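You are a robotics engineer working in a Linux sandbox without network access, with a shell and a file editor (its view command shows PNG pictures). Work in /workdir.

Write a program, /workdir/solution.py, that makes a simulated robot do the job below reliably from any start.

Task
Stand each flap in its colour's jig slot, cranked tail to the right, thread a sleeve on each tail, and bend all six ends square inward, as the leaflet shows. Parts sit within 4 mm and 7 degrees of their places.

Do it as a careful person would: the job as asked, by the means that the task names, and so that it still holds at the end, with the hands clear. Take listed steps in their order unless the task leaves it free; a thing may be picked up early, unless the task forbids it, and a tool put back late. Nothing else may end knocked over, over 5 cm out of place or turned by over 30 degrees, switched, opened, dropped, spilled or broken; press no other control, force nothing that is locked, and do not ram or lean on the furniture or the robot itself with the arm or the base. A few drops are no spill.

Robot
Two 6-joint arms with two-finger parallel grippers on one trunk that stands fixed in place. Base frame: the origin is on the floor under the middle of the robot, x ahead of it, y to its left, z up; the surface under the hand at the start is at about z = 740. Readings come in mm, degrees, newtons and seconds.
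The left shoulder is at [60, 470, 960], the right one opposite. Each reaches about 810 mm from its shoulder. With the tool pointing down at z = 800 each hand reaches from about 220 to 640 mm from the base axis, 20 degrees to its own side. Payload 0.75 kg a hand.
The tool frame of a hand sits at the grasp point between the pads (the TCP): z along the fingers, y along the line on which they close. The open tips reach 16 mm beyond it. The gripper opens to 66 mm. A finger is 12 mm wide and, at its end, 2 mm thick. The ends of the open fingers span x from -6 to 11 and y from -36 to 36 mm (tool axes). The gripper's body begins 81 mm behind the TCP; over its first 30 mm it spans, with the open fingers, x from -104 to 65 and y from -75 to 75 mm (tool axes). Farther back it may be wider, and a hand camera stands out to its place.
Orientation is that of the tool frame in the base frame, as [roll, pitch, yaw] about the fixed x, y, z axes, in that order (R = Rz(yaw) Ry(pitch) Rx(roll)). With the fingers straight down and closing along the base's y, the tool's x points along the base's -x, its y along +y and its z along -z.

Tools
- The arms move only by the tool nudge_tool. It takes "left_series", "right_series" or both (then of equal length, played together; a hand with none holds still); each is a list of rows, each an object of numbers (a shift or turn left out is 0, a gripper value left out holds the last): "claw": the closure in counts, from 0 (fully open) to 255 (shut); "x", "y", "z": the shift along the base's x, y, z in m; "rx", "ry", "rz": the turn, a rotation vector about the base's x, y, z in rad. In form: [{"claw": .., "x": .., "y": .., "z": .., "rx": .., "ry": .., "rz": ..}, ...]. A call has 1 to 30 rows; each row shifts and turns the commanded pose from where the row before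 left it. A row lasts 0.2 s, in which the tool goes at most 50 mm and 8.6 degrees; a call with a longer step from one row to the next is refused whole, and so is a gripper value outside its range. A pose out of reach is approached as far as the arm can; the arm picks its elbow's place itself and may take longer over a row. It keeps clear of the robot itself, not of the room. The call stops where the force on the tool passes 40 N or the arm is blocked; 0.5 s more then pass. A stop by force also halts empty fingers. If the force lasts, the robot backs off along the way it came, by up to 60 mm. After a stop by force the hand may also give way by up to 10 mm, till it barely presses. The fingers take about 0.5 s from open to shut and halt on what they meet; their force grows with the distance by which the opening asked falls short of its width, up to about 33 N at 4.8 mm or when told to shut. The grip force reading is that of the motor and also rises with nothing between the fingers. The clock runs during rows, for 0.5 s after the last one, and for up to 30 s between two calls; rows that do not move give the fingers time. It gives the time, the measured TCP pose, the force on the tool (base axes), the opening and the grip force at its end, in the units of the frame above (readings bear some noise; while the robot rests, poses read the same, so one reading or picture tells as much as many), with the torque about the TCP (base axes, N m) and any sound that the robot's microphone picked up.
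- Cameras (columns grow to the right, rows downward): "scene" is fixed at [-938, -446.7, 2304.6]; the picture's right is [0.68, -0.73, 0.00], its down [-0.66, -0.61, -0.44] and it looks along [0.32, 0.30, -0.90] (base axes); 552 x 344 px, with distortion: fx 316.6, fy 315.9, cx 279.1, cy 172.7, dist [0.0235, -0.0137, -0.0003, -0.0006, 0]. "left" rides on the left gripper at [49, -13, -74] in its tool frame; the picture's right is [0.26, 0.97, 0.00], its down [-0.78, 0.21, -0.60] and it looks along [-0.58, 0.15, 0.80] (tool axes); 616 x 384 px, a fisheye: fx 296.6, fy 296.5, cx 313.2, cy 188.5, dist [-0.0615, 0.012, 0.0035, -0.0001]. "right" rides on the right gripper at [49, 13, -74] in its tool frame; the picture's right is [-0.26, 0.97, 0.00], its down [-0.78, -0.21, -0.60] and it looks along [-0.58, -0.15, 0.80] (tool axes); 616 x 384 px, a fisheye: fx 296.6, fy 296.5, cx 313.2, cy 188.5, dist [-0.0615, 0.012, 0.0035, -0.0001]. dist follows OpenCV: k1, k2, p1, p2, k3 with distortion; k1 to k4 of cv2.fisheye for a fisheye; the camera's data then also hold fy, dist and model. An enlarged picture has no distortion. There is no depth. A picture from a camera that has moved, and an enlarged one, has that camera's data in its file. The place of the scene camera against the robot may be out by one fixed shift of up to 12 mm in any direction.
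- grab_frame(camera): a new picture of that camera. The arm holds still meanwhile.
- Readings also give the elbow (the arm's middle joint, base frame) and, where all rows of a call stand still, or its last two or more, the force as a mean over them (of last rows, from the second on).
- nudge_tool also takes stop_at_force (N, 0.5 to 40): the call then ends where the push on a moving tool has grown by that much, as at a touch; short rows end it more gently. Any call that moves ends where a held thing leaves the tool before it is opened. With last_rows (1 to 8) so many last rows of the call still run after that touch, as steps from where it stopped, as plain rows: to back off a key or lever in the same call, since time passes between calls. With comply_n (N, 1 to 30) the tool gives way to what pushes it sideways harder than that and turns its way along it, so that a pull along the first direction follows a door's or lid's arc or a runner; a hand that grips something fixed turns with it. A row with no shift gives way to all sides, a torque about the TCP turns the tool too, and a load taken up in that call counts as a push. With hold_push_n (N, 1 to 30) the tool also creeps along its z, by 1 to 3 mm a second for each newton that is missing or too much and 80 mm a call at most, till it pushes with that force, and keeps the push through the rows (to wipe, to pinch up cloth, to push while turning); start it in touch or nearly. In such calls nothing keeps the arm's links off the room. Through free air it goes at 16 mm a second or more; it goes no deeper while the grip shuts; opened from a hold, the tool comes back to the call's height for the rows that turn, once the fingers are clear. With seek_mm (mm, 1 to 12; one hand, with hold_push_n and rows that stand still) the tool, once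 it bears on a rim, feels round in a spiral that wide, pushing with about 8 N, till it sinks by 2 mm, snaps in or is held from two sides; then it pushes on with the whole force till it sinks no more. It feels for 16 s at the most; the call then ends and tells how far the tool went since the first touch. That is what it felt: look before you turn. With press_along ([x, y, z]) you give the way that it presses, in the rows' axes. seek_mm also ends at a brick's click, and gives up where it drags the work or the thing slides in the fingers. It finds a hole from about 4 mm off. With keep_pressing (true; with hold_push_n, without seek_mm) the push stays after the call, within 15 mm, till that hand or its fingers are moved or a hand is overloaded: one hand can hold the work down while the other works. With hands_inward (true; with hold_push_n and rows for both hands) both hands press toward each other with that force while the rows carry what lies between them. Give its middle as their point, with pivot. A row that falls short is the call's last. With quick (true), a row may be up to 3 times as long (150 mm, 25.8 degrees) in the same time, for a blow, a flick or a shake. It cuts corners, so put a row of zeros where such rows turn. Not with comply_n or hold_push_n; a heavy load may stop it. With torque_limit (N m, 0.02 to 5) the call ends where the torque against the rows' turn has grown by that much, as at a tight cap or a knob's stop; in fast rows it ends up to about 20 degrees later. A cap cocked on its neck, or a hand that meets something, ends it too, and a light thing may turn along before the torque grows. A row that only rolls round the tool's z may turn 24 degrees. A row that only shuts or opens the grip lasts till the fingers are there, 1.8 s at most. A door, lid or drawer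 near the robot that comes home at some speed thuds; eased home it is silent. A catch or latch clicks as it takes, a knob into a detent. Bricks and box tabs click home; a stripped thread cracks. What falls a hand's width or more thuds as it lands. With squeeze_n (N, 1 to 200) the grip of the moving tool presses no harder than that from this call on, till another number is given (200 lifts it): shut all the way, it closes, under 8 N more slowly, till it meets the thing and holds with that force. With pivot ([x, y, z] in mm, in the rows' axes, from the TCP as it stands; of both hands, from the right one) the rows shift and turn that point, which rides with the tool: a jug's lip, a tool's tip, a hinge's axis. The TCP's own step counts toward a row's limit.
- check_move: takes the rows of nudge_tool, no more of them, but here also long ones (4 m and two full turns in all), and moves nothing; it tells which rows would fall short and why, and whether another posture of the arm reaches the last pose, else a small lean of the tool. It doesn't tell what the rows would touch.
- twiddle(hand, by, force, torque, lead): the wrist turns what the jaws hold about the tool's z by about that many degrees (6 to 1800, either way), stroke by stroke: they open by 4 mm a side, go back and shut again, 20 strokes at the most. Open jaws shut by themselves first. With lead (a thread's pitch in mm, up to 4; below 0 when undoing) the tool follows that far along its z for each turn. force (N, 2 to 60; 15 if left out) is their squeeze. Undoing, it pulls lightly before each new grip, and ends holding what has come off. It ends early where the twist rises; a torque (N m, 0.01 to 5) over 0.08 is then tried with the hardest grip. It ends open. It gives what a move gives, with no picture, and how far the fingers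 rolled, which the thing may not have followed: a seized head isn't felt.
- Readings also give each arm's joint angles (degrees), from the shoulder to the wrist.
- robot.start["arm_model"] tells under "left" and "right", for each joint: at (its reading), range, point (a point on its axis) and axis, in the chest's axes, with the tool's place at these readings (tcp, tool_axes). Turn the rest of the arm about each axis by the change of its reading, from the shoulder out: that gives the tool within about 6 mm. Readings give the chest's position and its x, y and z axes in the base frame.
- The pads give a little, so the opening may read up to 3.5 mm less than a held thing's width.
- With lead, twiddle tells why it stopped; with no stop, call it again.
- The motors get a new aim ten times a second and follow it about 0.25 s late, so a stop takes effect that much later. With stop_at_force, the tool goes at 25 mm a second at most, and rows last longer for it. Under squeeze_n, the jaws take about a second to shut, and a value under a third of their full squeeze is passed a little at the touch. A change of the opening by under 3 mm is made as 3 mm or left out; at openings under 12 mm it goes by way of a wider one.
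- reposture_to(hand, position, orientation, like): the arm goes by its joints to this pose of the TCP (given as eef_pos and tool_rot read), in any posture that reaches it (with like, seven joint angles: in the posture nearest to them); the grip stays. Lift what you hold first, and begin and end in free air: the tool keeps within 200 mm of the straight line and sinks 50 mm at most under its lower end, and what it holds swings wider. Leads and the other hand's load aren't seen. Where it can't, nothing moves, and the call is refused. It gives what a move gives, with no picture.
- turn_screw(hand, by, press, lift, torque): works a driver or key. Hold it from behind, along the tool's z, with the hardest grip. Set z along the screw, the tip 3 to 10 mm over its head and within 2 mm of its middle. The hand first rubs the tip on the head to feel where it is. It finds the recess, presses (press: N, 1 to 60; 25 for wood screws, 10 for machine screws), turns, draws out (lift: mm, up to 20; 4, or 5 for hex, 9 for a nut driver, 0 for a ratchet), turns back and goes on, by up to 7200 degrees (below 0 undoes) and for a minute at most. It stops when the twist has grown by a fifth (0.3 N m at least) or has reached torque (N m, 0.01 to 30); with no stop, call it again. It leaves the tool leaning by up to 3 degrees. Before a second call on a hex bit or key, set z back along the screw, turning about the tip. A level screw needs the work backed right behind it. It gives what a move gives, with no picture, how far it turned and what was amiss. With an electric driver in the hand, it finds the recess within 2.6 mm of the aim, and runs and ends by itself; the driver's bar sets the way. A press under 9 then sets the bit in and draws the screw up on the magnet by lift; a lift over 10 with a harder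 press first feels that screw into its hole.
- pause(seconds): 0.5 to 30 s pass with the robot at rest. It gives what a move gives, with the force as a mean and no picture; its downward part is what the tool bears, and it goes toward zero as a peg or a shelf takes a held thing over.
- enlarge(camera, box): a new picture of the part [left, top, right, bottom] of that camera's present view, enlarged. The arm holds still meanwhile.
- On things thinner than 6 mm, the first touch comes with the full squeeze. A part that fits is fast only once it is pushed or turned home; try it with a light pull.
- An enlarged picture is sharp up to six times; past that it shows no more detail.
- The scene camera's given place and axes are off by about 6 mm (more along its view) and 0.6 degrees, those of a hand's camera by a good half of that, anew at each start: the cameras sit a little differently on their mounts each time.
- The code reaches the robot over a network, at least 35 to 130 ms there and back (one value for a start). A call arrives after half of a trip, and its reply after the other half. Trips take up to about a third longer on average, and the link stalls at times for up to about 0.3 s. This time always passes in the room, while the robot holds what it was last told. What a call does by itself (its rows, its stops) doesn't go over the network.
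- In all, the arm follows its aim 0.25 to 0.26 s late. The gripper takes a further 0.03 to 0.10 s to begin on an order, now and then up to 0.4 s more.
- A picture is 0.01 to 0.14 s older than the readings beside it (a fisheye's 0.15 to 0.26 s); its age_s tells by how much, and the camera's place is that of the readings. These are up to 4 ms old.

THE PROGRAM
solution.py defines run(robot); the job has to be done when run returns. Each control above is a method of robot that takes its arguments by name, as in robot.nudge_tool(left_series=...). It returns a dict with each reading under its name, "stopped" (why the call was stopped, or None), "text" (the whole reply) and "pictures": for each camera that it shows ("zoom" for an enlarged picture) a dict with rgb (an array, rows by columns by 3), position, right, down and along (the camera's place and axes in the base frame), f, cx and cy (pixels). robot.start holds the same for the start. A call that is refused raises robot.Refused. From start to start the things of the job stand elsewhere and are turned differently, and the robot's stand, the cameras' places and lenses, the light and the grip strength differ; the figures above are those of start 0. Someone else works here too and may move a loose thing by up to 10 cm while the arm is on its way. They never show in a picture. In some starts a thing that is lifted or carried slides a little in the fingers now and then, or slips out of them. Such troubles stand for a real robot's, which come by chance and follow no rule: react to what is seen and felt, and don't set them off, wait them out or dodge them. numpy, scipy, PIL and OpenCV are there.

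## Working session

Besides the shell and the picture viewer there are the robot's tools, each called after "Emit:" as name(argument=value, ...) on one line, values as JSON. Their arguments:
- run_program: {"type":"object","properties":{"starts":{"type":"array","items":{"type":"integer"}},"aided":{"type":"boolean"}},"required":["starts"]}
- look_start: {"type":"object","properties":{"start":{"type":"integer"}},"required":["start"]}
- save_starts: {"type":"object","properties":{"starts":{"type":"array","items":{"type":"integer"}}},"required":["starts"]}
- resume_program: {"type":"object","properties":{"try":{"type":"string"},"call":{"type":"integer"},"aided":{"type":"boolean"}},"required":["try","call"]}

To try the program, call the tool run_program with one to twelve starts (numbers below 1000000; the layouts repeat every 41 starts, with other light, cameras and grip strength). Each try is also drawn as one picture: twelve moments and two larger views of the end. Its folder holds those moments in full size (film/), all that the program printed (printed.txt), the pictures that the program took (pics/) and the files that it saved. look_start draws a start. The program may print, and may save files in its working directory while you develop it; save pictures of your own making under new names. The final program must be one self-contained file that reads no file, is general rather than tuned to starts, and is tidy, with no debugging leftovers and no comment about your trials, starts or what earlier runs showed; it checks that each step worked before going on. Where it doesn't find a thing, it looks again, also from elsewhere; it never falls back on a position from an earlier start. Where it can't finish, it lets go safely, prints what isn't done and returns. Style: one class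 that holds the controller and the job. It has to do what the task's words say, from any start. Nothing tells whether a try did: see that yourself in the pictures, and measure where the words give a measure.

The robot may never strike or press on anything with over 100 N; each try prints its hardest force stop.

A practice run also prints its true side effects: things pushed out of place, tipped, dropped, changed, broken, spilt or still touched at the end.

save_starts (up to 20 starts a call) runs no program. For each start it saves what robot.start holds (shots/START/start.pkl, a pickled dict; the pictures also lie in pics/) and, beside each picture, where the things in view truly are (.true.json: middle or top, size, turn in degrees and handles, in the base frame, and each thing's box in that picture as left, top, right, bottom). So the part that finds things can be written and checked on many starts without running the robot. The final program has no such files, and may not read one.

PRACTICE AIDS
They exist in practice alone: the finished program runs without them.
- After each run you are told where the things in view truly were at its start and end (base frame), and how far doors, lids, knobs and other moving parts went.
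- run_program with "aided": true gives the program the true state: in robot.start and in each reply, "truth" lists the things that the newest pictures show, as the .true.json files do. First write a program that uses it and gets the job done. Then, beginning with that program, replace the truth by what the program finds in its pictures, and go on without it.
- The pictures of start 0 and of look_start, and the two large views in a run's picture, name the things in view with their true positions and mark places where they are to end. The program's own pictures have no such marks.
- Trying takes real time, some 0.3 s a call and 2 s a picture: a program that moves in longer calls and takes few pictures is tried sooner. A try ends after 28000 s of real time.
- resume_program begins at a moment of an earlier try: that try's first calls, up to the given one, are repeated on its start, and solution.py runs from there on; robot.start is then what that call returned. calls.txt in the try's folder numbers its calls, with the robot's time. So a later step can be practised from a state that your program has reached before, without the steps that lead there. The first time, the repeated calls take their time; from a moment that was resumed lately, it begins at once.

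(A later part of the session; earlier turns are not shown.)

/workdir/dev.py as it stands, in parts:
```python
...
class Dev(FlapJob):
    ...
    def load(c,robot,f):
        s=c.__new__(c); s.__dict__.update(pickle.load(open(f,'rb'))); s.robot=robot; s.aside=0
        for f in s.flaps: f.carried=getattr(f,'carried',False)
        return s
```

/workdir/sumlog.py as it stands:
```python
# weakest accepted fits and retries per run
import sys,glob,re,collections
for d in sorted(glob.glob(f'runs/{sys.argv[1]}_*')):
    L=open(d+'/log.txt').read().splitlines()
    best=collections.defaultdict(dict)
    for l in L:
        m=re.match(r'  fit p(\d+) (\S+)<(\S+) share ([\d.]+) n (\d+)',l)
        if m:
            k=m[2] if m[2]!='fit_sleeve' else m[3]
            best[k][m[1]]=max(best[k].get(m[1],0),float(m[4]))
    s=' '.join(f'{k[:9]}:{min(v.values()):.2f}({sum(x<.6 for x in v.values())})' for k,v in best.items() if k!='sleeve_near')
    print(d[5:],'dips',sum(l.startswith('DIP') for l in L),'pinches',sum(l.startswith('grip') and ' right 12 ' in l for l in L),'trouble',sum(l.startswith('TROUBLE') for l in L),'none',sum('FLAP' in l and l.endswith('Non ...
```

Emit:
run_program(starts=[291,1034,2053,3069,4117,5020,6049,7012,8030,9055,10015,11063])

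```text
start 291: the program ran to its end; ended at 668 s after 429 calls; force stops 0; side effects: none; picture: runs/037_start291/film.png
truly, at the start (base frame, mm): green leaf flap middle [435.0, 38.0, 820.0], turned 0.0 degrees; barrel sleeve middle [430.0, -560.0, 775.0], turned -90.0 degrees; white leaf flap middle [435.0, -27.0, 820.0], turned 0.0 degrees; barrel sleeve middle [430.0, -620.0, 775.0], turned -90.0 degrees; black leaf flap middle [435.0, 103.0, 820.0], turned 0.0 degrees; barrel sleeve middle [430.0, -680.0, 775.0], turned -90.0 degrees; black flap leg end middle [390.0, 105.0, 880.0], turned to -0.0 degrees (shut -110.0, open 110.0); black flap tail end middle [480.0, 106.0, 898.0], turned to 0.0 degrees (shut -110.0, open 110.0); green flap leg end middle [390.0, 40.0, 880.0], turned to -0.0 degrees (shut -110.0, open 110.0); white flap leg end middle [390.0, -25.0, 880.0], turned to 0.0 degrees (shut -110.0, open 110.0); flap jig middle [460.0, -290.0, 781.0], turned -90.0 degrees; flap work board middle [430.0, -290.0, 760.0], turned -90.0 degrees
truly, at the end (base frame, mm): green leaf flap middle [458.0, -164.0, 836.0], turned -90.0 degrees; barrel sleeve middle [456.0, -209.0, 872.0], turned -137.0 degrees; white leaf flap middle [458.0, -294.0, 836.0], turned -90.0 degrees; barrel sleeve middle [456.0, -339.0, 872.0], turned -122.0 degrees; black leaf flap middle [458.0, -424.0, 836.0], turned -90.0 degrees; white flap tail end middle [455.0, -323.0, 898.0], turned to 90.7 degrees (shut -110.0, open 110.0); white flap leg end middle [456.0, -265.0, 879.0], turned to 91.3 degrees (shut -110.0, open 110.0); black flap leg end middle [455.0, -395.0, 879.0], turned to 91.8 degrees (shut -110.0, open 110.0); black flap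 tail end middle [454.0, -453.0, 897.0], turned to 91.7 degrees (shut -110.0, open 110.0); green flap tail end middle [454.0, -193.0, 898.0], turned to 89.4 degrees (shut -110.0, open 110.0); green flap leg end middle [455.0, -135.0, 880.0], turned to 90.3 degrees (shut -110.0, open 110.0); flap jig middle [460.0, -290.0, 781.0], turned -90.0 degrees; flap work board middle [430.0, -290.0, 760.0], turned -90.0 degrees
truly, parts that move: black flap leg end turns from -110 (shut) to 110 (open) degrees: -0 at the start, -0 to 91.8 on the way, 91.8 at the end; black flap tail end turns from -110 (shut) to 110 (open) degrees: 0 at the start, 0 to 91.7 on the way, 91.7 at the end; green flap leg end turns from -110 (shut) to 110 (open) degrees: -0 at the start, -0 to 90.3 on the way, 90.3 at the end; white flap leg end turns from -110 (shut) to 110 (open) degrees: 0 at the start, 0 to 91.3 on the way, 91.3 at the end; white flap tail end turns from -110 (shut) to 110 (open) degrees: -0 at the start, -0 to 90.7 on the way, 90.7 at the end; green flap tail end turns from -110 (shut) to 110 (open) degrees: 0 at the start, 0 to 89.4 on the way, 89.4 at the end
TROUBLE c297 p132 thread_sleeve>see_tail: a tail is not to be seen

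start 1034: the program ran to its end; ended at 645 s after 415 calls; force stops 0; side effects: none; picture: runs/037_start1034/film.png
truly, at the start (base frame, mm): green leaf flap middle [435.0, 138.0, 820.0], turned 0.0 degrees; barrel sleeve middle [430.0, -460.0, 775.0], turned -90.0 degrees; white leaf flap middle [435.0, 73.0, 820.0], turned 0.0 degrees; barrel sleeve middle [430.0, -520.0, 775.0], turned -90.0 degrees; black leaf flap middle [435.0, 203.0, 820.0], turned 0.0 degrees; barrel sleeve middle [430.0, -580.0, 775.0], turned -90.0 degrees; green flap leg end middle [390.0, 141.0, 880.0], turned to -0.0 degrees (shut -110.0, open 110.0); black flap leg end middle [390.0, 206.0, 880.0], turned to -0.0 degrees (shut -110.0, open 110.0); white flap leg end middle [390.0, 76.0, 880.0], turned to 0.0 degrees (shut -110.0, open 110.0); flap jig middle [460.0, -190.0, 781.0], turned -90.0 degrees; flap work board middle [430.0, -190.0, 760.0], turned -90.0 degrees
truly, at the end (base frame, mm): green leaf flap middle [463.0, -64.0, 836.0], turned -90.0 degrees; barrel sleeve middle [464.0, -109.0, 872.0], turned -121.0 degrees; white leaf flap middle [459.0, -195.0, 836.0], turned -90.0 degrees; black leaf flap middle [463.0, -324.0, 836.0], turned -90.0 degrees; barrel sleeve middle [464.0, -369.0, 872.0], turned -135.0 degrees; black flap tail end middle [466.0, -353.0, 898.0], turned to 91.2 degrees (shut -110.0, open 110.0); black flap leg end middle [465.0, -295.0, 879.0], turned to 91.7 degrees (shut -110.0, open 110.0); white flap leg end middle [459.0, -166.0, 880.0], turned to 91.7 degrees (shut -110.0, open 110.0); green flap tail end middle [466.0, -93.0, 898.0], turned to 88.2 degrees (shut -110.0, open 110.0); flap jig middle [460.0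, -190.0, 781.0], turned -90.0 degrees; flap work board middle [430.0, -190.0, 760.0], turned -90.0 degrees; green flap leg end middle [465.0, -35.0, 880.0], turned to 90.7 degrees (shut -110.0, open 110.0)
truly, parts that move: green flap leg end turns from -110 (shut) to 110 (open) degrees: -0 at the start, -0 to 90.7 on the way, 90.7 at the end; black flap leg end turns from -110 (shut) to 110 (open) degrees: -0 at the start, -0 to 91.7 on the way, 91.7 at the end; white flap leg end turns from -110 (shut) to 110 (open) degrees: 0 at the start, 0 to 91.7 on the way, 91.7 at the end; green flap tail end turns from -110 (shut) to 110 (open) degrees: 0 at the start, 0 to 88.2 on the way, 88.2 at the end; black flap tail end turns from -110 (shut) to 110 (open) degrees: 0 at the start, 0 to 91.2 on the way, 91.2 at the end; white flap tail end turns from -110 (shut) to 110 (open) degrees: -0 at the start, -0 to 90.5 on the way, 90.5 at the end

start 2053: the program ran to its end; ended at 634 s after 398 calls; force stops 0; side effects: none; picture: runs/037_start2053/film.png
truly, at the start (base frame, mm): green leaf flap middle [435.0, 88.0, 820.0], turned 0.0 degrees; barrel sleeve middle [430.0, -510.0, 775.0], turned -90.0 degrees; white leaf flap middle [435.0, 23.0, 820.0], turned 0.0 degrees; barrel sleeve middle [430.0, -570.0, 775.0], turned -90.0 degrees; black leaf flap middle [435.0, 153.0, 820.0], turned 0.0 degrees; barrel sleeve middle [430.0, -630.0, 775.0], turned -90.0 degrees; black flap leg end middle [390.0, 155.0, 880.0], turned to -0.0 degrees (shut -110.0, open 110.0); green flap leg end middle [390.0, 90.0, 880.0], turned to -0.0 degrees (shut -110.0, open 110.0); black flap tail end middle [480.0, 156.0, 898.0], turned to 0.0 degrees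 (shut -110.0, open 110.0); green flap tail end middle [480.0, 91.0, 898.0], turned to 0.0 degrees (shut -110.0, open 110.0); flap jig middle [460.0, -240.0, 781.0], turned -90.0 degrees; flap work board middle [430.0, -240.0, 760.0], turned -90.0 degrees
truly, at the end (base frame, mm): green leaf flap middle [462.0, -114.0, 836.0], turned -90.0 degrees; barrel sleeve middle [463.0, -159.0, 872.0], turned -122.0 degrees; white leaf flap middle [459.0, -245.0, 836.0], turned -90.0 degrees; barrel sleeve middle [459.0, -290.0, 872.0], turned -135.0 degrees; black leaf flap middle [458.0, -374.0, 836.0], turned -90.0 degrees; barrel sleeve middle [456.0, -419.0, 872.0], turned -135.0 degrees; black flap tail end middle [454.0, -403.0, 897.0], turned to 91.3 degrees (shut -110.0, open 110.0); black flap leg end middle [455.0, -345.0, 879.0], turned to 92.0 degrees (shut -110.0, open 110.0); white flap leg end middle [459.0, -216.0, 879.0], turned to 91.8 degrees (shut -110.0, open 110.0); green flap tail end middle [464.0, -143.0, 898.0], turned to 90.2 degrees (shut -110.0, open 110.0); flap jig middle [460.0, -240.0, 781.0], turned -90.0 degrees; green flap leg end middle [464.0, -85.0, 880.0], turned to 91.2 degrees (shut -110.0, open 110.0); flap work board middle [430.0, -240.0, 760.0], turned -90.0 degrees
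truly, parts that move: black flap leg end turns from -110 (shut) to 110 (open) degrees: -0 at the start, -0 to 92 on the way, 92 at the end; green flap leg end turns from -110 (shut) to 110 (open) degrees: -0 at the start, -0 to 91.2 on the way, 91.2 at the end; black flap tail end turns from -110 (shut) to 110 (open) degrees: 0 at the start, 0 to 91.3 on the way, 91.3 at the end; green flap tail end turns from -110 (shut) to 110 (open) degrees: 0 at the start, 0 to 90.2 on the way, 90.2 at the end; white flap leg end turns from -110 (shut) to 110 (open) degrees: 0 at the start, 0 to 91.8 on the way, 91.8 at the end; white flap tail end turns from -110 (shut) to 110 (open) degrees: -0 at the start, -0 to 91 on the way, 91 at the end

start 3069: the program ran to its end; ended at 619 s after 416 calls; force stops 0; side effects: none; picture: runs/037_start3069/film.png
truly, at the start (base frame, mm): green leaf flap middle [535.0, 188.0, 820.0], turned 0.0 degrees; white leaf flap middle [535.0, 123.0, 820.0], turned 0.0 degrees; black leaf flap middle [535.0, 253.0, 820.0], turned 0.0 degrees; flap work board middle [530.0, -140.0, 760.0], turned -90.0 degrees; flap jig middle [560.0, -140.0, 781.0], turned -90.0 degrees
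truly, at the end (base frame, mm): green leaf flap middle [558.0, -14.0, 836.0], turned -90.0 degrees; barrel sleeve middle [557.0, -59.0, 872.0], turned -123.0 degrees; white leaf flap middle [559.0, -144.0, 836.0], turned -90.0 degrees; black leaf flap middle [558.0, -274.0, 836.0], turned -90.0 degrees; barrel sleeve middle [556.0, -319.0, 872.0], turned -137.0 degrees; green flap tail end middle [556.0, -43.0, 898.0], turned to 89.2 degrees (shut -110.0, open 110.0); flap jig middle [560.0, -140.0, 781.0], turned -90.0 degrees; flap work board middle [530.0, -140.0, 760.0], turned -90.0 degrees; green flap leg end middle [556.0, 15.0, 880.0], turned to 89.3 degrees (shut -110.0, open 110.0)
truly, parts that move: white flap leg end turns from -110 (shut) to 110 (open) degrees: 0 at the start, 0 to 90.3 on the way, 90.3 at the end; black flap tail end turns from -110 (shut) to 110 (open) degrees: 0 at the start, 0 to 90.2 on the way, 90.2 at the end; black flap leg end turns from -110 (shut) to 110 (open) degrees: -0 at the start, -0 to 90.9 on the way, 90.9 at the end; green flap leg end turns from -110 (shut) to 110 (open) degrees: -0 at the start, -0 to 89.3 on the way, 89.3 at the end; green flap tail end turns from -110 (shut) to 110 (open) degrees: 0 at the start, 0 to 89.2 on the way, 89.2 at the end; white flap tail end turns from -110 (shut) to 110 (open) degrees: -0 at the start, -0 to 89.9 on the way, 89.9 at the end

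start 4117: the program ran to its end; ended at 605 s after 410 calls; force stops 0; side effects: none; picture: runs/037_start4117/film.png
truly, at the start (base frame, mm): green leaf flap middle [435.0, 138.0, 820.0], turned 0.0 degrees; barrel sleeve middle [430.0, -460.0, 775.0], turned -90.0 degrees; white leaf flap middle [435.0, 73.0, 820.0], turned 0.0 degrees; barrel sleeve middle [430.0, -520.0, 775.0], turned -90.0 degrees; black leaf flap middle [435.0, 203.0, 820.0], turned 0.0 degrees; barrel sleeve middle [430.0, -580.0, 775.0], turned -90.0 degrees; black flap leg end middle [390.0, 205.0, 880.0], turned to -0.0 degrees (shut -110.0, open 110.0); green flap leg end middle [390.0, 140.0, 880.0], turned to -0.0 degrees (shut -110.0, open 110.0); white flap leg end middle [390.0, 75.0, 880.0], turned to 0.0 degrees (shut -110.0, open 110.0); flap jig middle [460.0, -190.0, 781.0], turned -90.0 degrees; flap work board middle [430.0, -190.0, 760.0], turned -90.0 degrees
truly, at the end (base frame, mm): green leaf flap middle [458.0, -64.0, 836.0], turned -90.0 degrees; barrel sleeve middle [456.0, -109.0, 872.0], turned -132.0 degrees; white leaf flap middle [458.0, -196.0, 836.0], turned -90.0 degrees; barrel sleeve middle [457.0, -240.0, 872.0], turned -129.0 degrees; black leaf flap middle [459.0, -324.0, 836.0], turned -90.0 degrees; barrel sleeve middle [459.0, -369.0, 872.0], turned -140.0 degrees; black flap tail end middle [459.0, -353.0, 898.0], turned to 90.7 degrees (shut -110.0, open 110.0); black flap leg end middle [459.0, -295.0, 880.0], turned to 91.3 degrees (shut -110.0, open 110.0); white flap leg end middle [457.0, -167.0, 880.0], turned to 90.7 degrees (shut -110.0, open 110.0); green flap tail end middle [455.0, -93.0, 899.0],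 turned to 87.5 degrees (shut -110.0, open 110.0); flap jig middle [460.0, -190.0, 781.0], turned -90.0 degrees; flap work board middle [430.0, -190.0, 760.0], turned -90.0 degrees; green flap leg end middle [456.0, -35.0, 879.0], turned to 91.4 degrees (shut -110.0, open 110.0)
truly, parts that move: black flap leg end turns from -110 (shut) to 110 (open) degrees: -0 at the start, -0 to 91.3 on the way, 91.3 at the end; green flap leg end turns from -110 (shut) to 110 (open) degrees: -0 at the start, -0 to 91.4 on the way, 91.4 at the end; white flap leg end turns from -110 (shut) to 110 (open) degrees: 0 at the start, 0 to 90.7 on the way, 90.7 at the end; black flap tail end turns from -110 (shut) to 110 (open) degrees: 0 at the start, 0 to 90.7 on the way, 90.7 at the end; green flap tail end turns from -110 (shut) to 110 (open) degrees: 0 at the start, 0 to 87.5 on the way, 87.5 at the end; white flap tail end turns from -110 (shut) to 110 (open) degrees: -0 at the start, -0 to 88.7 on the way, 88.7 at the end

start 5020: the program ran to its end; ended at 657 s after 411 calls; force stops 0; side effects: none; picture: runs/037_start5020/film.png
truly, at the start (base frame, mm): green leaf flap middle [485.0, 88.0, 820.0], turned 0.0 degrees; barrel sleeve middle [480.0, -510.0, 775.0], turned -90.0 degrees; white leaf flap middle [485.0, 23.0, 820.0], turned 0.0 degrees; black leaf flap middle [485.0, 153.0, 820.0], turned 0.0 degrees; flap jig middle [510.0, -240.0, 781.0], turned -90.0 degrees; flap work board middle [480.0, -240.0, 760.0], turned -90.0 degrees
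truly, at the end (base frame, mm): green leaf flap middle [508.0, -114.0, 836.0], turned -90.0 degrees; barrel sleeve middle [506.0, -159.0, 872.0], turned -122.0 degrees; white leaf flap middle [508.0, -245.0, 836.0], turned -90.0 degrees; barrel sleeve middle [508.0, -289.0, 872.0], turned -130.0 degrees; black leaf flap middle [509.0, -375.0, 836.0], turned -90.0 degrees; barrel sleeve middle [509.0, -420.0, 872.0], turned -136.0 degrees; white flap tail end middle [506.0, -274.0, 898.0], turned to 90.5 degrees (shut -110.0, open 110.0); green flap tail end middle [504.0, -143.0, 898.0], turned to 89.3 degrees (shut -110.0, open 110.0); green flap leg end middle [505.0, -85.0, 880.0], turned to 90.3 degrees (shut -110.0, open 110.0); flap jig middle [510.0, -240.0, 781.0], turned -90.0 degrees; flap work board middle [480.0, -240.0, 760.0], turned -90.0 degrees
truly, parts that move: black flap leg end turns from -110 (shut) to 110 (open) degrees: -0 at the start, -0 to 90.7 on the way, 90.7 at the end; white flap tail end turns from -110 (shut) to 110 (open) degrees: -0 at the start, -0 to 90.5 on the way, 90.5 at the end; black flap tail end turns from -110 (shut) to 110 (open) degrees: 0 at the start, 0 to 91.3 on the way, 91.3 at the end; green flap leg end turns from -110 (shut) to 110 (open) degrees: -0 at the start, -0 to 90.3 on the way, 90.3 at the end; green flap tail end turns from -110 (shut) to 110 (open) degrees: 0 at the start, 0 to 89.3 on the way, 89.3 at the end; white flap leg end turns from -110 (shut) to 110 (open) degrees: 0 at the start, 0 to 90.5 on the way, 90.5 at the end

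start 6049: the program ran to its end; ended at 627 s after 406 calls; force stops 0; side effects: none; picture: runs/037_start6049/film.png
truly, at the start (base frame, mm): green leaf flap middle [435.0, 88.0, 820.0], turned 0.0 degrees; white leaf flap middle [435.0, 23.0, 820.0], turned 0.0 degrees; barrel sleeve middle [430.0, -570.0, 775.0], turned -90.0 degrees; black leaf flap middle [435.0, 153.0, 820.0], turned 0.0 degrees; barrel sleeve middle [430.0, -630.0, 775.0], turned -90.0 degrees; black flap leg end middle [390.0, 155.0, 880.0], turned to -0.0 degrees (shut -110.0, open 110.0); green flap leg end middle [390.0, 90.0, 880.0], turned to -0.0 degrees (shut -110.0, open 110.0); white flap leg end middle [390.0, 25.0, 880.0], turned to 0.0 degrees (shut -110.0, open 110.0); flap jig middle [460.0, -240.0, 781.0], turned -90.0 degrees; flap work board middle [430.0, -240.0, 760.0], turned -90.0 degrees
truly, at the end (base frame, mm): green leaf flap middle [461.0, -114.0, 836.0], turned -90.0 degrees; barrel sleeve middle [461.0, -159.0, 872.0], turned -117.0 degrees; white leaf flap middle [459.0, -244.0, 836.0], turned -90.0 degrees; barrel sleeve middle [459.0, -289.0, 872.0], turned -132.0 degrees; black leaf flap middle [461.0, -374.0, 836.0], turned -90.0 degrees; barrel sleeve middle [462.0, -419.0, 872.0], turned -133.0 degrees; black flap tail end middle [463.0, -403.0, 898.0], turned to 91.5 degrees (shut -110.0, open 110.0); black flap leg end middle [462.0, -345.0, 880.0], turned to 89.9 degrees (shut -110.0, open 110.0); white flap leg end middle [459.0, -215.0, 880.0], turned to 91.3 degrees (shut -110.0, open 110.0); green flap tail end middle [461.0, -143.0, 898.0], turned to 90.1 degrees (shut -110.0, open 110.0); flap jig middle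 [460.0, -240.0, 781.0], turned -90.0 degrees; green flap leg end middle [461.0, -85.0, 880.0], turned to 90.5 degrees (shut -110.0, open 110.0); flap work board middle [430.0, -240.0, 760.0], turned -90.0 degrees
truly, parts that move: black flap leg end turns from -110 (shut) to 110 (open) degrees: -0 at the start, -0 to 89.9 on the way, 89.9 at the end; green flap leg end turns from -110 (shut) to 110 (open) degrees: -0 at the start, -0 to 90.5 on the way, 90.5 at the end; white flap leg end turns from -110 (shut) to 110 (open) degrees: 0 at the start, 0 to 91.3 on the way, 91.3 at the end; black flap tail end turns from -110 (shut) to 110 (open) degrees: 0 at the start, 0 to 91.5 on the way, 91.5 at the end; green flap tail end turns from -110 (shut) to 110 (open) degrees: 0 at the start, 0 to 90.1 on the way, 90.1 at the end; white flap tail end turns from -110 (shut) to 110 (open) degrees: -0 at the start, -0 to 91.1 on the way, 91.1 at the end

start 7012: the program ran to its end; ended at 604 s after 412 calls; force stops 0; side effects: none; picture: runs/037_start7012/film.png
truly, at the start (base frame, mm): green leaf flap middle [435.0, 138.0, 820.0], turned 0.0 degrees; barrel sleeve middle [430.0, -460.0, 775.0], turned -90.0 degrees; white leaf flap middle [435.0, 73.0, 820.0], turned 0.0 degrees; black leaf flap middle [435.0, 203.0, 820.0], turned 0.0 degrees; black flap leg end middle [390.0, 206.0, 880.0], turned to -0.0 degrees (shut -110.0, open 110.0); green flap leg end middle [390.0, 141.0, 880.0], turned to -0.0 degrees (shut -110.0, open 110.0); flap jig middle [460.0, -190.0, 781.0], turned -90.0 degrees; flap work board middle [430.0, -190.0, 760.0], turned -90.0 degrees
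truly, at the end (base frame, mm): green leaf flap middle [458.0, -64.0, 836.0], turned -90.0 degrees; barrel sleeve middle [458.0, -109.0, 872.0], turned -95.0 degrees; white leaf flap middle [458.0, -194.0, 836.0], turned -90.0 degrees; barrel sleeve middle [457.0, -239.0, 872.0], turned -126.0 degrees; black leaf flap middle [463.0, -324.0, 836.0], turned -90.0 degrees; barrel sleeve middle [464.0, -369.0, 872.0], turned -134.0 degrees; black flap tail end middle [466.0, -353.0, 898.0], turned to 90.6 degrees (shut -110.0, open 110.0); black flap leg end middle [465.0, -295.0, 879.0], turned to 92.4 degrees (shut -110.0, open 110.0); white flap leg end middle [457.0, -165.0, 880.0], turned to 91.4 degrees (shut -110.0, open 110.0); green flap tail end middle [457.0, -93.0, 898.0], turned to 90.8 degrees (shut -110.0, open 110.0); flap jig middle [460.0, -190.0, 781.0], turned -90.0 degrees; flap work board middle [430.0, -190.0, 760.0], turned -90.0 degrees; green flap leg end middle [457.0, -35.0, 880.0], turned to 90.6 degrees (shut -110.0, open 110.0)
truly, parts that move: black flap leg end turns from -110 (shut) to 110 (open) degrees: -0 at the start, -0 to 92.4 on the way, 92.4 at the end; green flap leg end turns from -110 (shut) to 110 (open) degrees: -0 at the start, -0 to 90.6 on the way, 90.6 at the end; black flap tail end turns from -110 (shut) to 110 (open) degrees: 0 at the start, 0 to 90.6 on the way, 90.6 at the end; green flap tail end turns from -110 (shut) to 110 (open) degrees: 0 at the start, 0 to 90.8 on the way, 90.8 at the end; white flap leg end turns from -110 (shut) to 110 (open) degrees: 0 at the start, 0 to 91.4 on the way, 91.4 at the end; white flap tail end turns from -110 (shut) to 110 (open) degrees: -0 at the start, -0 to 89.7 on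 the way, 89.7 at the end

start 8030: the program ran to its end; ended at 621 s after 402 calls; force stops 0; side effects: none; picture: runs/037_start8030/film.png
truly, at the start (base frame, mm): green leaf flap middle [535.0, 188.0, 820.0], turned 0.0 degrees; white leaf flap middle [535.0, 123.0, 820.0], turned 0.0 degrees; black leaf flap middle [535.0, 253.0, 820.0], turned 0.0 degrees; green flap leg end middle [490.0, 190.0, 880.0], turned to -0.0 degrees (shut -110.0, open 110.0); green flap tail end middle [580.0, 191.0, 898.0], turned to 0.0 degrees (shut -110.0, open 110.0)
truly, at the end (base frame, mm): green leaf flap middle [558.0, -15.0, 836.0], turned -90.0 degrees; barrel sleeve middle [556.0, -59.0, 872.0], turned -123.0 degrees; white leaf flap middle [558.0, -145.0, 836.0], turned -90.0 degrees; black leaf flap middle [558.0, -274.0, 836.0], turned -90.0 degrees; barrel sleeve middle [556.0, -319.0, 872.0], turned -135.0 degrees; white flap leg end middle [555.0, -116.0, 880.0], turned to 88.4 degrees (shut -110.0, open 110.0); green flap tail end middle [554.0, -44.0, 899.0], turned to 87.1 degrees (shut -110.0, open 110.0); flap jig middle [560.0, -140.0, 781.0], turned -90.0 degrees; flap work board middle [530.0, -140.0, 760.0], turned -90.0 degrees; green flap leg end middle [555.0, 14.0, 880.0], turned to 87.8 degrees (shut -110.0, open 110.0)
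truly, parts that move: green flap leg end turns from -110 (shut) to 110 (open) degrees: -0 at the start, -0 to 87.8 on the way, 87.8 at the end; green flap tail end turns from -110 (shut) to 110 (open) degrees: 0 at the start, 0 to 87.1 on the way, 87.1 at the end; black flap tail end turns from -110 (shut) to 110 (open) degrees: 0 at the start, 0 to 88.2 on the way, 88.2 at the end; white flap leg end turns from -110 (shut) to 110 (open) degrees: 0 at the start, 0 to 88.4 on the way, 88.4 at the end; black flap leg end turns from -110 (shut) to 110 (open) degrees: -0 at the start, -0 to 89.6 on the way, 89.6 at the end; white flap tail end turns from -110 (shut) to 110 (open) degrees: -0 at the start, -0 to 88.2 on the way, 88.2 at the end

start 9055: the program ran to its end; ended at 603 s after 409 calls; force stops 0; side effects: none; picture: runs/037_start9055/film.png
truly, at the start (base frame, mm): green leaf flap middle [535.0, 188.0, 820.0], turned 0.0 degrees; white leaf flap middle [535.0, 123.0, 820.0], turned 0.0 degrees; barrel sleeve middle [530.0, -470.0, 775.0], turned -90.0 degrees; black leaf flap middle [535.0, 253.0, 820.0], turned 0.0 degrees; barrel sleeve middle [530.0, -530.0, 775.0], turned -90.0 degrees; flap work board middle [530.0, -140.0, 760.0], turned -90.0 degrees; flap jig middle [560.0, -140.0, 781.0], turned -90.0 degrees
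truly, at the end (base frame, mm): green leaf flap middle [562.0, -15.0, 836.0], turned -90.0 degrees; barrel sleeve middle [564.0, -60.0, 872.0], turned -127.0 degrees; white leaf flap middle [558.0, -144.0, 836.0], turned -90.0 degrees; black leaf flap middle [563.0, -274.0, 836.0], turned -90.0 degrees; barrel sleeve middle [565.0, -319.0, 872.0], turned -139.0 degrees; white flap leg end middle [557.0, -115.0, 880.0], turned to 88.9 degrees (shut -110.0, open 110.0); green flap tail end middle [566.0, -44.0, 898.0], turned to 88.0 degrees (shut -110.0, open 110.0); flap jig middle [560.0, -140.0, 781.0], turned -90.0 degrees; flap work board middle [530.0, -140.0, 760.0], turned -90.0 degrees; green flap leg end middle [565.0, 14.0, 880.0], turned to 88.2 degrees (shut -110.0, open 110.0)
truly, parts that move: black flap leg end turns from -110 (shut) to 110 (open) degrees: -0 at the start, -0 to 90 on the way, 90 at the end; black flap tail end turns from -110 (shut) to 110 (open) degrees: 0 at the start, 0 to 89.6 on the way, 89.6 at the end; white flap leg end turns from -110 (shut) to 110 (open) degrees: 0 at the start, 0 to 88.9 on the way, 88.9 at the end; green flap leg end turns from -110 (shut) to 110 (open) degrees: -0 at the start, -0 to 88.2 on the way, 88.2 at the end; green flap tail end turns from -110 (shut) to 110 (open) degrees: 0 at the start, 0 to 88 on the way, 88 at the end; white flap tail end turns from -110 (shut) to 110 (open) degrees: -0 at the start, -0 to 89 on the way, 89 at the end

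start 10015: the program ran to its end; ended at 614 s after 402 calls; force stops 0; side effects: none; picture: runs/037_start10015/film.png
truly, at the start (base frame, mm): green leaf flap middle [485.0, 188.0, 820.0], turned 0.0 degrees; barrel sleeve middle [480.0, -410.0, 775.0], turned -90.0 degrees; white leaf flap middle [485.0, 123.0, 820.0], turned 0.0 degrees; barrel sleeve middle [480.0, -470.0, 775.0], turned -90.0 degrees; black leaf flap middle [485.0, 253.0, 820.0], turned 0.0 degrees; barrel sleeve middle [480.0, -530.0, 775.0], turned -90.0 degrees; black flap leg end middle [440.0, 255.0, 880.0], turned to -0.0 degrees (shut -110.0, open 110.0); green flap leg end middle [440.0, 190.0, 880.0], turned to -0.0 degrees (shut -110.0, open 110.0); white flap leg end middle [440.0, 125.0, 880.0], turned to 0.0 degrees (shut -110.0, open 110.0); flap jig middle [510.0, -140.0, 781.0], turned -90.0 degrees; flap work board middle [480.0, -140.0, 760.0], turned -90.0 degrees; white flap tail end middle [530.0, 126.0, 898.0], turned to -0.0 degrees (shut -110.0, open 110.0)
truly, at the end (base frame, mm): green leaf flap middle [508.0, -14.0, 836.0], turned -90.0 degrees; barrel sleeve middle [506.0, -59.0, 872.0], turned -134.0 degrees; white leaf flap middle [508.0, -144.0, 836.0], turned -90.0 degrees; black leaf flap middle [508.0, -275.0, 836.0], turned -90.0 degrees; barrel sleeve middle [506.0, -320.0, 872.0], turned -136.0 degrees; black flap tail end middle [505.0, -304.0, 898.0], turned to 90.3 degrees (shut -110.0, open 110.0); black flap leg end middle [506.0, -246.0, 880.0], turned to 90.6 degrees (shut -110.0, open 110.0); white flap tail end middle [505.0, -173.0, 898.0], turned to 90.4 degrees (shut -110.0, open 110.0); white flap leg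 end middle [506.0, -115.0, 880.0], turned to 90.5 degrees (shut -110.0, open 110.0); green flap tail end middle [505.0, -43.0, 898.0], turned to 89.8 degrees (shut -110.0, open 110.0); flap jig middle [510.0, -140.0, 781.0], turned -90.0 degrees; flap work board middle [480.0, -140.0, 760.0], turned -90.0 degrees; green flap leg end middle [506.0, 15.0, 880.0], turned to 89.4 degrees (shut -110.0, open 110.0)
truly, parts that move: black flap leg end turns from -110 (shut) to 110 (open) degrees: -0 at the start, -0 to 90.6 on the way, 90.6 at the end; green flap leg end turns from -110 (shut) to 110 (open) degrees: -0 at the start, -0 to 89.4 on the way, 89.4 at the end; white flap leg end turns from -110 (shut) to 110 (open) degrees: 0 at the start, 0 to 90.5 on the way, 90.5 at the end; white flap tail end turns from -110 (shut) to 110 (open) degrees: -0 at the start, -0 to 90.4 on the way, 90.4 at the end; black flap tail end turns from -110 (shut) to 110 (open) degrees: 0 at the start, 0 to 90.3 on the way, 90.3 at the end; green flap tail end turns from -110 (shut) to 110 (open) degrees: 0 at the start, 0 to 89.8 on the way, 89.8 at the end

start 11063: the program ran to its end; ended at 620 s after 408 calls; force stops 0; side effects: none; picture: runs/037_start11063/film.png
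truly, at the start (base frame, mm): green leaf flap middle [435.0, -12.0, 820.0], turned 0.0 degrees; barrel sleeve middle [430.0, -610.0, 775.0], turned -90.0 degrees; white leaf flap middle [435.0, -77.0, 820.0], turned 0.0 degrees; barrel sleeve middle [430.0, -670.0, 775.0], turned -90.0 degrees; black leaf flap middle [435.0, 53.0, 820.0], turned 0.0 degrees; barrel sleeve middle [430.0, -730.0, 775.0], turned -90.0 degrees; black flap leg end middle [390.0, 55.0, 880.0], turned to -0.0 degrees (shut -110.0, open 110.0); green flap leg end middle [390.0, -10.0, 880.0], turned to -0.0 degrees (shut -110.0, open 110.0); black flap tail end middle [480.0, 56.0, 898.0], turned to 0.0 degrees (shut -110.0, open 110.0); green flap tail end middle [480.0, -9.0, 898.0], turned to 0.0 degrees (shut -110.0, open 110.0); white flap leg end middle [390.0, -75.0, 880.0], turned to 0.0 degrees (shut -110.0, open 110.0); flap jig middle [460.0, -340.0, 781.0], turned -90.0 degrees; flap work board middle [430.0, -340.0, 760.0], turned -90.0 degrees
truly, at the end (base frame, mm): green leaf flap middle [462.0, -214.0, 836.0], turned -90.0 degrees; barrel sleeve middle [464.0, -259.0, 872.0], turned -132.0 degrees; white leaf flap middle [462.0, -344.0, 836.0], turned -90.0 degrees; barrel sleeve middle [464.0, -389.0, 872.0], turned -95.0 degrees; black leaf flap middle [459.0, -475.0, 836.0], turned -90.0 degrees; barrel sleeve middle [459.0, -520.0, 872.0], turned -132.0 degrees; white flap tail end middle [466.0, -373.0, 898.0], turned to 89.6 degrees (shut -110.0, open 110.0); white flap leg end middle [465.0, -315.0, 880.0], turned to 90.2 degrees (shut -110.0, open 110.0); green flap tail end middle [466.0, -243.0, 899.0], turned to 87.3 degrees (shut -110.0, open 110.0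); black flap leg end middle [459.0, -446.0, 880.0], turned to 89.5 degrees (shut -110.0, open 110.0); green flap leg end middle [465.0, -185.0, 880.0], turned to 89.8 degrees (shut -110.0, open 110.0); black flap tail end middle [459.0, -504.0, 898.0], turned to 89.9 degrees (shut -110.0, open 110.0); flap jig middle [460.0, -340.0, 781.0], turned -90.0 degrees; flap work board middle [430.0, -340.0, 760.0], turned -90.0 degrees
truly, parts that move: black flap leg end turns from -110 (shut) to 110 (open) degrees: -0 at the start, -0 to 89.5 on the way, 89.5 at the end; green flap leg end turns from -110 (shut) to 110 (open) degrees: -0 at the start, -0 to 89.8 on the way, 89.8 at the end; black flap tail end turns from -110 (shut) to 110 (open) degrees: 0 at the start, 0 to 89.9 on the way, 89.9 at the end; green flap tail end turns from -110 (shut) to 110 (open) degrees: 0 at the start, 0 to 87.3 on the way, 87.3 at the end; white flap leg end turns from -110 (shut) to 110 (open) degrees: 0 at the start, 0 to 90.2 on the way, 90.2 at the end; white flap tail end turns from -110 (shut) to 110 (open) degrees: -0 at the start, -0 to 89.6 on the way, 89.6 at the end
```

```bash
cd /workdir && python sumlog.py 037; grep -B12 -A3 TROUBLE runs/037_start291/log.txt | cut -c1-200; cat best.py; python best.py 037_start291 131
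```

```text
037_start10015 dips 6 pinches 6 trouble 0 none 1 calibrate:0.94(0) fit_furni:0.71(0) see_flap:0.44(2) see_sleev:0.67(0) see_held_:0.71(0)
037_start1034 dips 6 pinches 6 trouble 0 none 0 calibrate:0.88(0) fit_furni:0.64(0) see_flap:0.67(0) see_sleev:0.64(0) see_held_:0.75(0)
037_start11063 dips 6 pinches 6 trouble 0 none 2 calibrate:0.91(0) fit_furni:0.62(0) see_flap:0.42(4) see_sleev:0.68(0) see_held_:0.72(0)
037_start2053 dips 6 pinches 6 trouble 0 none 0 calibrate:0.96(0) fit_furni:0.63(0) see_flap:0.65(0) see_sleev:0.20(1) see_held_:0.70(0)
037_start291 dips 7 pinches 6 trouble 1 none 2 calibrate:0.96(0) fit_furni:0.61(0) see_flap:0.41(7) see_sleev:0.60(0) see_held_:0.65(0)
037_start3069 dips 6 pinches 6 trouble 0 none 0 calibrate:0.94(0) fit_furni:0.59(1) see_flap:0.64(0) see_sleev:0.68(0) see_held_:0.69(0)
037_start4117 dips 6 pinches 6 trouble 0 none 0 calibrate:0.96(0) fit_furni:0.70(0) see_flap:0.61(0) see_sleev:0.67(0) see_held_:0.77(0)
037_start5020 dips 6 pinches 6 trouble 0 none 0 calibrate:0.96(0) fit_furni:0.64(0) see_flap:0.61(0) see_sleev:0.63(0) see_held_:0.77(0)
037_start6049 dips 6 pinches 6 trouble 0 none 0 calibrate:0.91(0) fit_furni:0.63(0) see_flap:0.63(0) see_sleev:0.65(0) see_held_:0.72(0)
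037_start7012 dips 6 pinches 6 trouble 0 none 0 calibrate:0.96(0) fit_furni:0.61(0) see_flap:0.59(1) see_sleev:0.66(0) see_held_:0.70(0)
037_start8030 dips 6 pinches 6 trouble 0 none 0 calibrate:0.92(0) fit_furni:0.66(0) see_flap:0.68(0) see_sleev:0.66(0) see_held_:0.75(0)
037_start9055 dips 6 pinches 7 trouble 0 none 0 calibrate:0.95(0) fit_furni:0.72(0) see_flap:0.64(0) see_sleev:0.69(0) see_held_:0.76(0)
move c294 t427 right take_aim at [  -3.7 -180.2  174.9] err [-0.2  0.2 -0.1] q [  6.  -7. 125. -21.  33.  40.] dq [-0.01 -0.01  0.01  0.16  0.01  0.02] F [-0.1, 1.2, -0.2] w 8.4
move c295 t429 right dip at [  -4.7 -181.6  160.5] err [-0.2 -1.3 -0.5] q [  6.  -5. 125. -22.  33.  40.] dq [-0.11  0.07 -0.   -0.18  0.1  -0.23] F [0.8, -0.1, -1.0] w 8.4
DIP from [0.26 0.27 6.9 ] aimed [-0.2   0.21 -0.14] after [-0.42 -1.11 -0.04] depth -7.48
  fit p130 fit_furniture<orient share 0.84 n 63 chi 1 x [-0.18 -0.14 -0.39 -0.11  0.07 -0.15] sd [0.75 0.79 0.41 0.15 0.17 0.11] 0.0s
  fit p131 see_flap<see_tail share 0.41 n 65 chi 1 x [ 0.29 -0.17 -0.05  0.39 -0.13 -0.14  0.13  0.  ] sd [0.34 0.47 0.29 0.41 0.22 0.45 0.41 0.5 ] 0.1s
  fit p131 see_flap<see_tail share 0.36 n 61 chi 4 x [ 1.04  0.51  0.01  2.9   0.23  0.01 -0.22  0.  ] sd [0.38 0.43 0.29 0.34 0.23 0.45 0.36 0.5 ] 0.3s
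  fit p131 see_flap<see_tail share 0.25 n 65 chi 6 x [-2.04 -0.33 -0.1  -0.83 -0.36 -0.04  0.15  0.  ] sd [0.35 0.42 0.29 0.39 0.23 0.47 0.43 0.5 ] 0.1s
  fit p131 see_flap<see_tail share 0.17 n 54 chi 3 x [ 1.27  0.35 -0.    2.37  0.17 -0.08 -0.01  0.  ] sd [0.43 0.55 0.3  0.46 0.26 0.48 0.49 0.5 ] 0.1s
  fit p131 see_flap<see_tail share 0.20 n 55 chi 1 x [-0.85 -0.28 -0.04 -1.24 -0.14  0.05  0.05  0.  ] sd [0.41 0.49 0.29 0.44 0.26 0.48 0.48 0.5 ] 0.1s
  fit p131 see_flap<see_tail share 0.13 n 57 chi 4 x [ 0.83  0.47 -0.02  3.43  0.13 -0.11 -0.01  0.  ] sd [0.45 0.5  0.3  0.42 0.25 0.47 0.46 0.5 ] 0.2s
  fit p131 see_flap<see_tail share 0.15 n 58 chi 2 x [-0.01 -0.32  0.02 -2.52 -0.02  0.06  0.    0.  ] sd [0.45 0.52 0.3  0.47 0.28 0.47 0.5  0.5 ] 0.2s
  FLAP p131 see_tail None
TROUBLE c297 p132 thread_sleeve>see_tail: a tail is not to be seen
move c298 t433 right withdraw at [  -5.  -182.   219.4] err [-0.2 -0.5 -1.1] q [  6. -10. 117. -17.  45.  34.] dq [-0.01  0.21 -0.09 -0.12  0.23 -0.06] F [2.0, 0.6, 0.1] w 8.4
  fit p132 fit_sleeve<see_held_sleeve share 0.69 n 103 chi 0 x [-0.06 -0.02  0.02 -0.01  0.28 -0.12] sd [0.16 0.09 0.12 0.2  0.25 1.19] 0.1s
  fit p132 fit_sleeve<see_held_sleeve share 0.64 n 109 chi 0 x [-0.02 -0.03  0.   -0.1   0.14 -0.07] sd [0.14 0.09 0.11 0.22 0.22 1.14] 0.1s
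import cv2,glob,numpy as np,re,sys
run=glob.glob(f'runs/{sys.argv[1]}*')[0]; best={}
for l in open(run+'/log.txt'):
    m=re.match(r'  fit p(\d+) \S+ share (\S+)',l)
    if m: best.setdefault(int(m[1]),[]).append(float(m[2]))
ims=[]
for n in map(int,sys.argv[2:]):
    k=int(np.argmax(best[n])); ims.append(cv2.resize(cv2.imread(f'{run}/o/{n:03d}_{k}.jpg'),None,fx=.6,fy=.6,interpolation=cv2.INTER_AREA))
ims+=[ims[0]*0]*(-len(ims)%4)
cv2.imwrite('v.png',np.vstack([np.hstack(ims[i:i+4]) for i in range(0,len(ims),4)]))
```

View /workdir/runs/037_start1034/film.png

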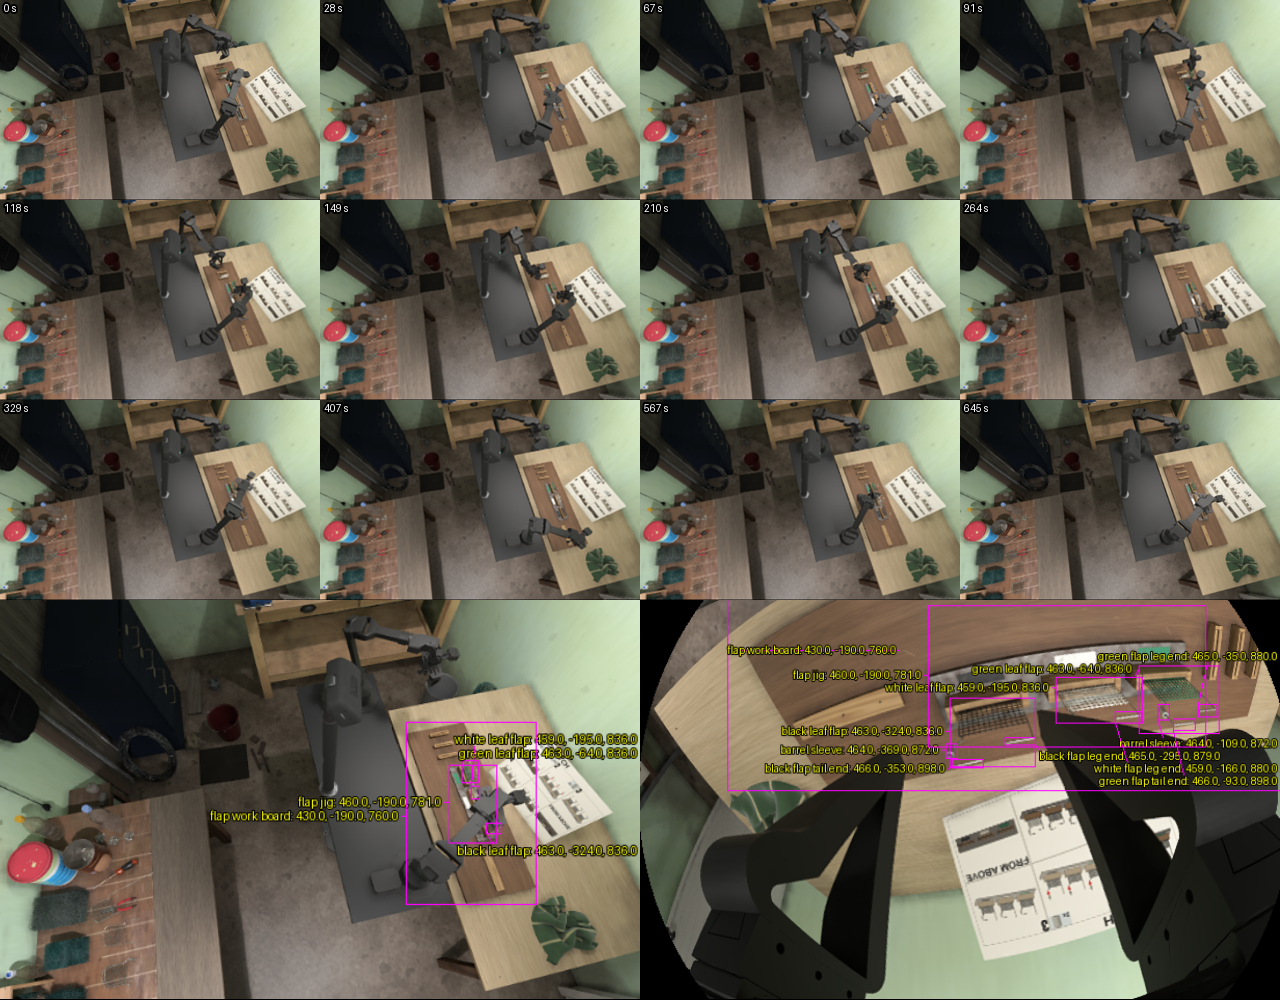

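```bash
cd /workdir && grep "FLAP" runs/037_start291/log.txt | awk '{printf "%s:%s:%s ",$2,substr($3,1,8),($4=="None"?"None":$5)}'; python - <<'E'
import cv2,numpy as np,pickle
a=pickle.load(open('runs/037_start291/p/131.pkl','rb'))['rgb'][::-1,::-1,::-1]
b=cv2.imread('runs/037_start291/o/131_0.jpg')
print(a.shape)
cv2.imwrite('v.png',np.hstack([a,b]))
E
```

```text
p16:flap_col:0.83 p17:flap_col:0.84 p18:flap_col:0.81 p20:pick_fla:0.82 p22:pick_fla:0.89 p23:hand_ove:0.71 p24:hand_ove:0.80 p25:hand_ove:0.78 p28:watch_he:0.84 p30:see_held:0.74 p32:see_held:0.75 p34:see_held:0.73 p35:watch_he:0.74 p36:watch_he:0.77 p37:in_slot:0.81 p39:pick_fla:0.83 p41:pick_fla:0.80 p42:hand_ove:0.70 p43:hand_ove:0.71 p44:hand_ove:0.71 p47:watch_he:0.83 p49:see_held:0.70 p51:see_held:0.70 p53:see_held:0.60 p54:watch_he:0.77 p55:watch_he:0.79 p56:in_slot:0.81 p58:pick_fla:0.82 p60:pick_fla:0.85 p61:hand_ove:0.70 p62:hand_ove:0.80 p63:hand_ove:0.77 p66:watch_he:0.78 p68:see_held:0.76 p70:see_held:0.75 p72:see_held:None p73:watch_he:0.70 p74:watch_he:0.75 p75:in_slot:0.77 p85:see_tail:0.70 p88:see_tail:0.64 p91:see_tail:0.54 p94:see_tail:0.65 p105:see_tail:0.60 p108:see_tail:0.69 p111:see_tail:0.57 p114:see_tail:0.62 p125:see_tail:0.59 p128:see_tail:0.59 p131:see_tail:None p134:see_tail:0.71 p137:see_tail:0.67 p140:see_tail:0.56 p143:see_tail:0.62 p145:is_squar:0.79 p147:is_squar:0.74 p148:is_squar:0.74 p150:is_squar:0.75 p151:is_squar:0.82 p153:is_squar:0.77 p154:is_squar:0.80 p156:is_squar:0.71 p157:is_squar:0.76 p159:is_squar:0.69 p160:is_squar:0.80 p162:is_squar:0.71 p164:is_squar:0.74 p166:is_squar:0.71 p168:is_squar:0.76 (616, 616, 3)
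```

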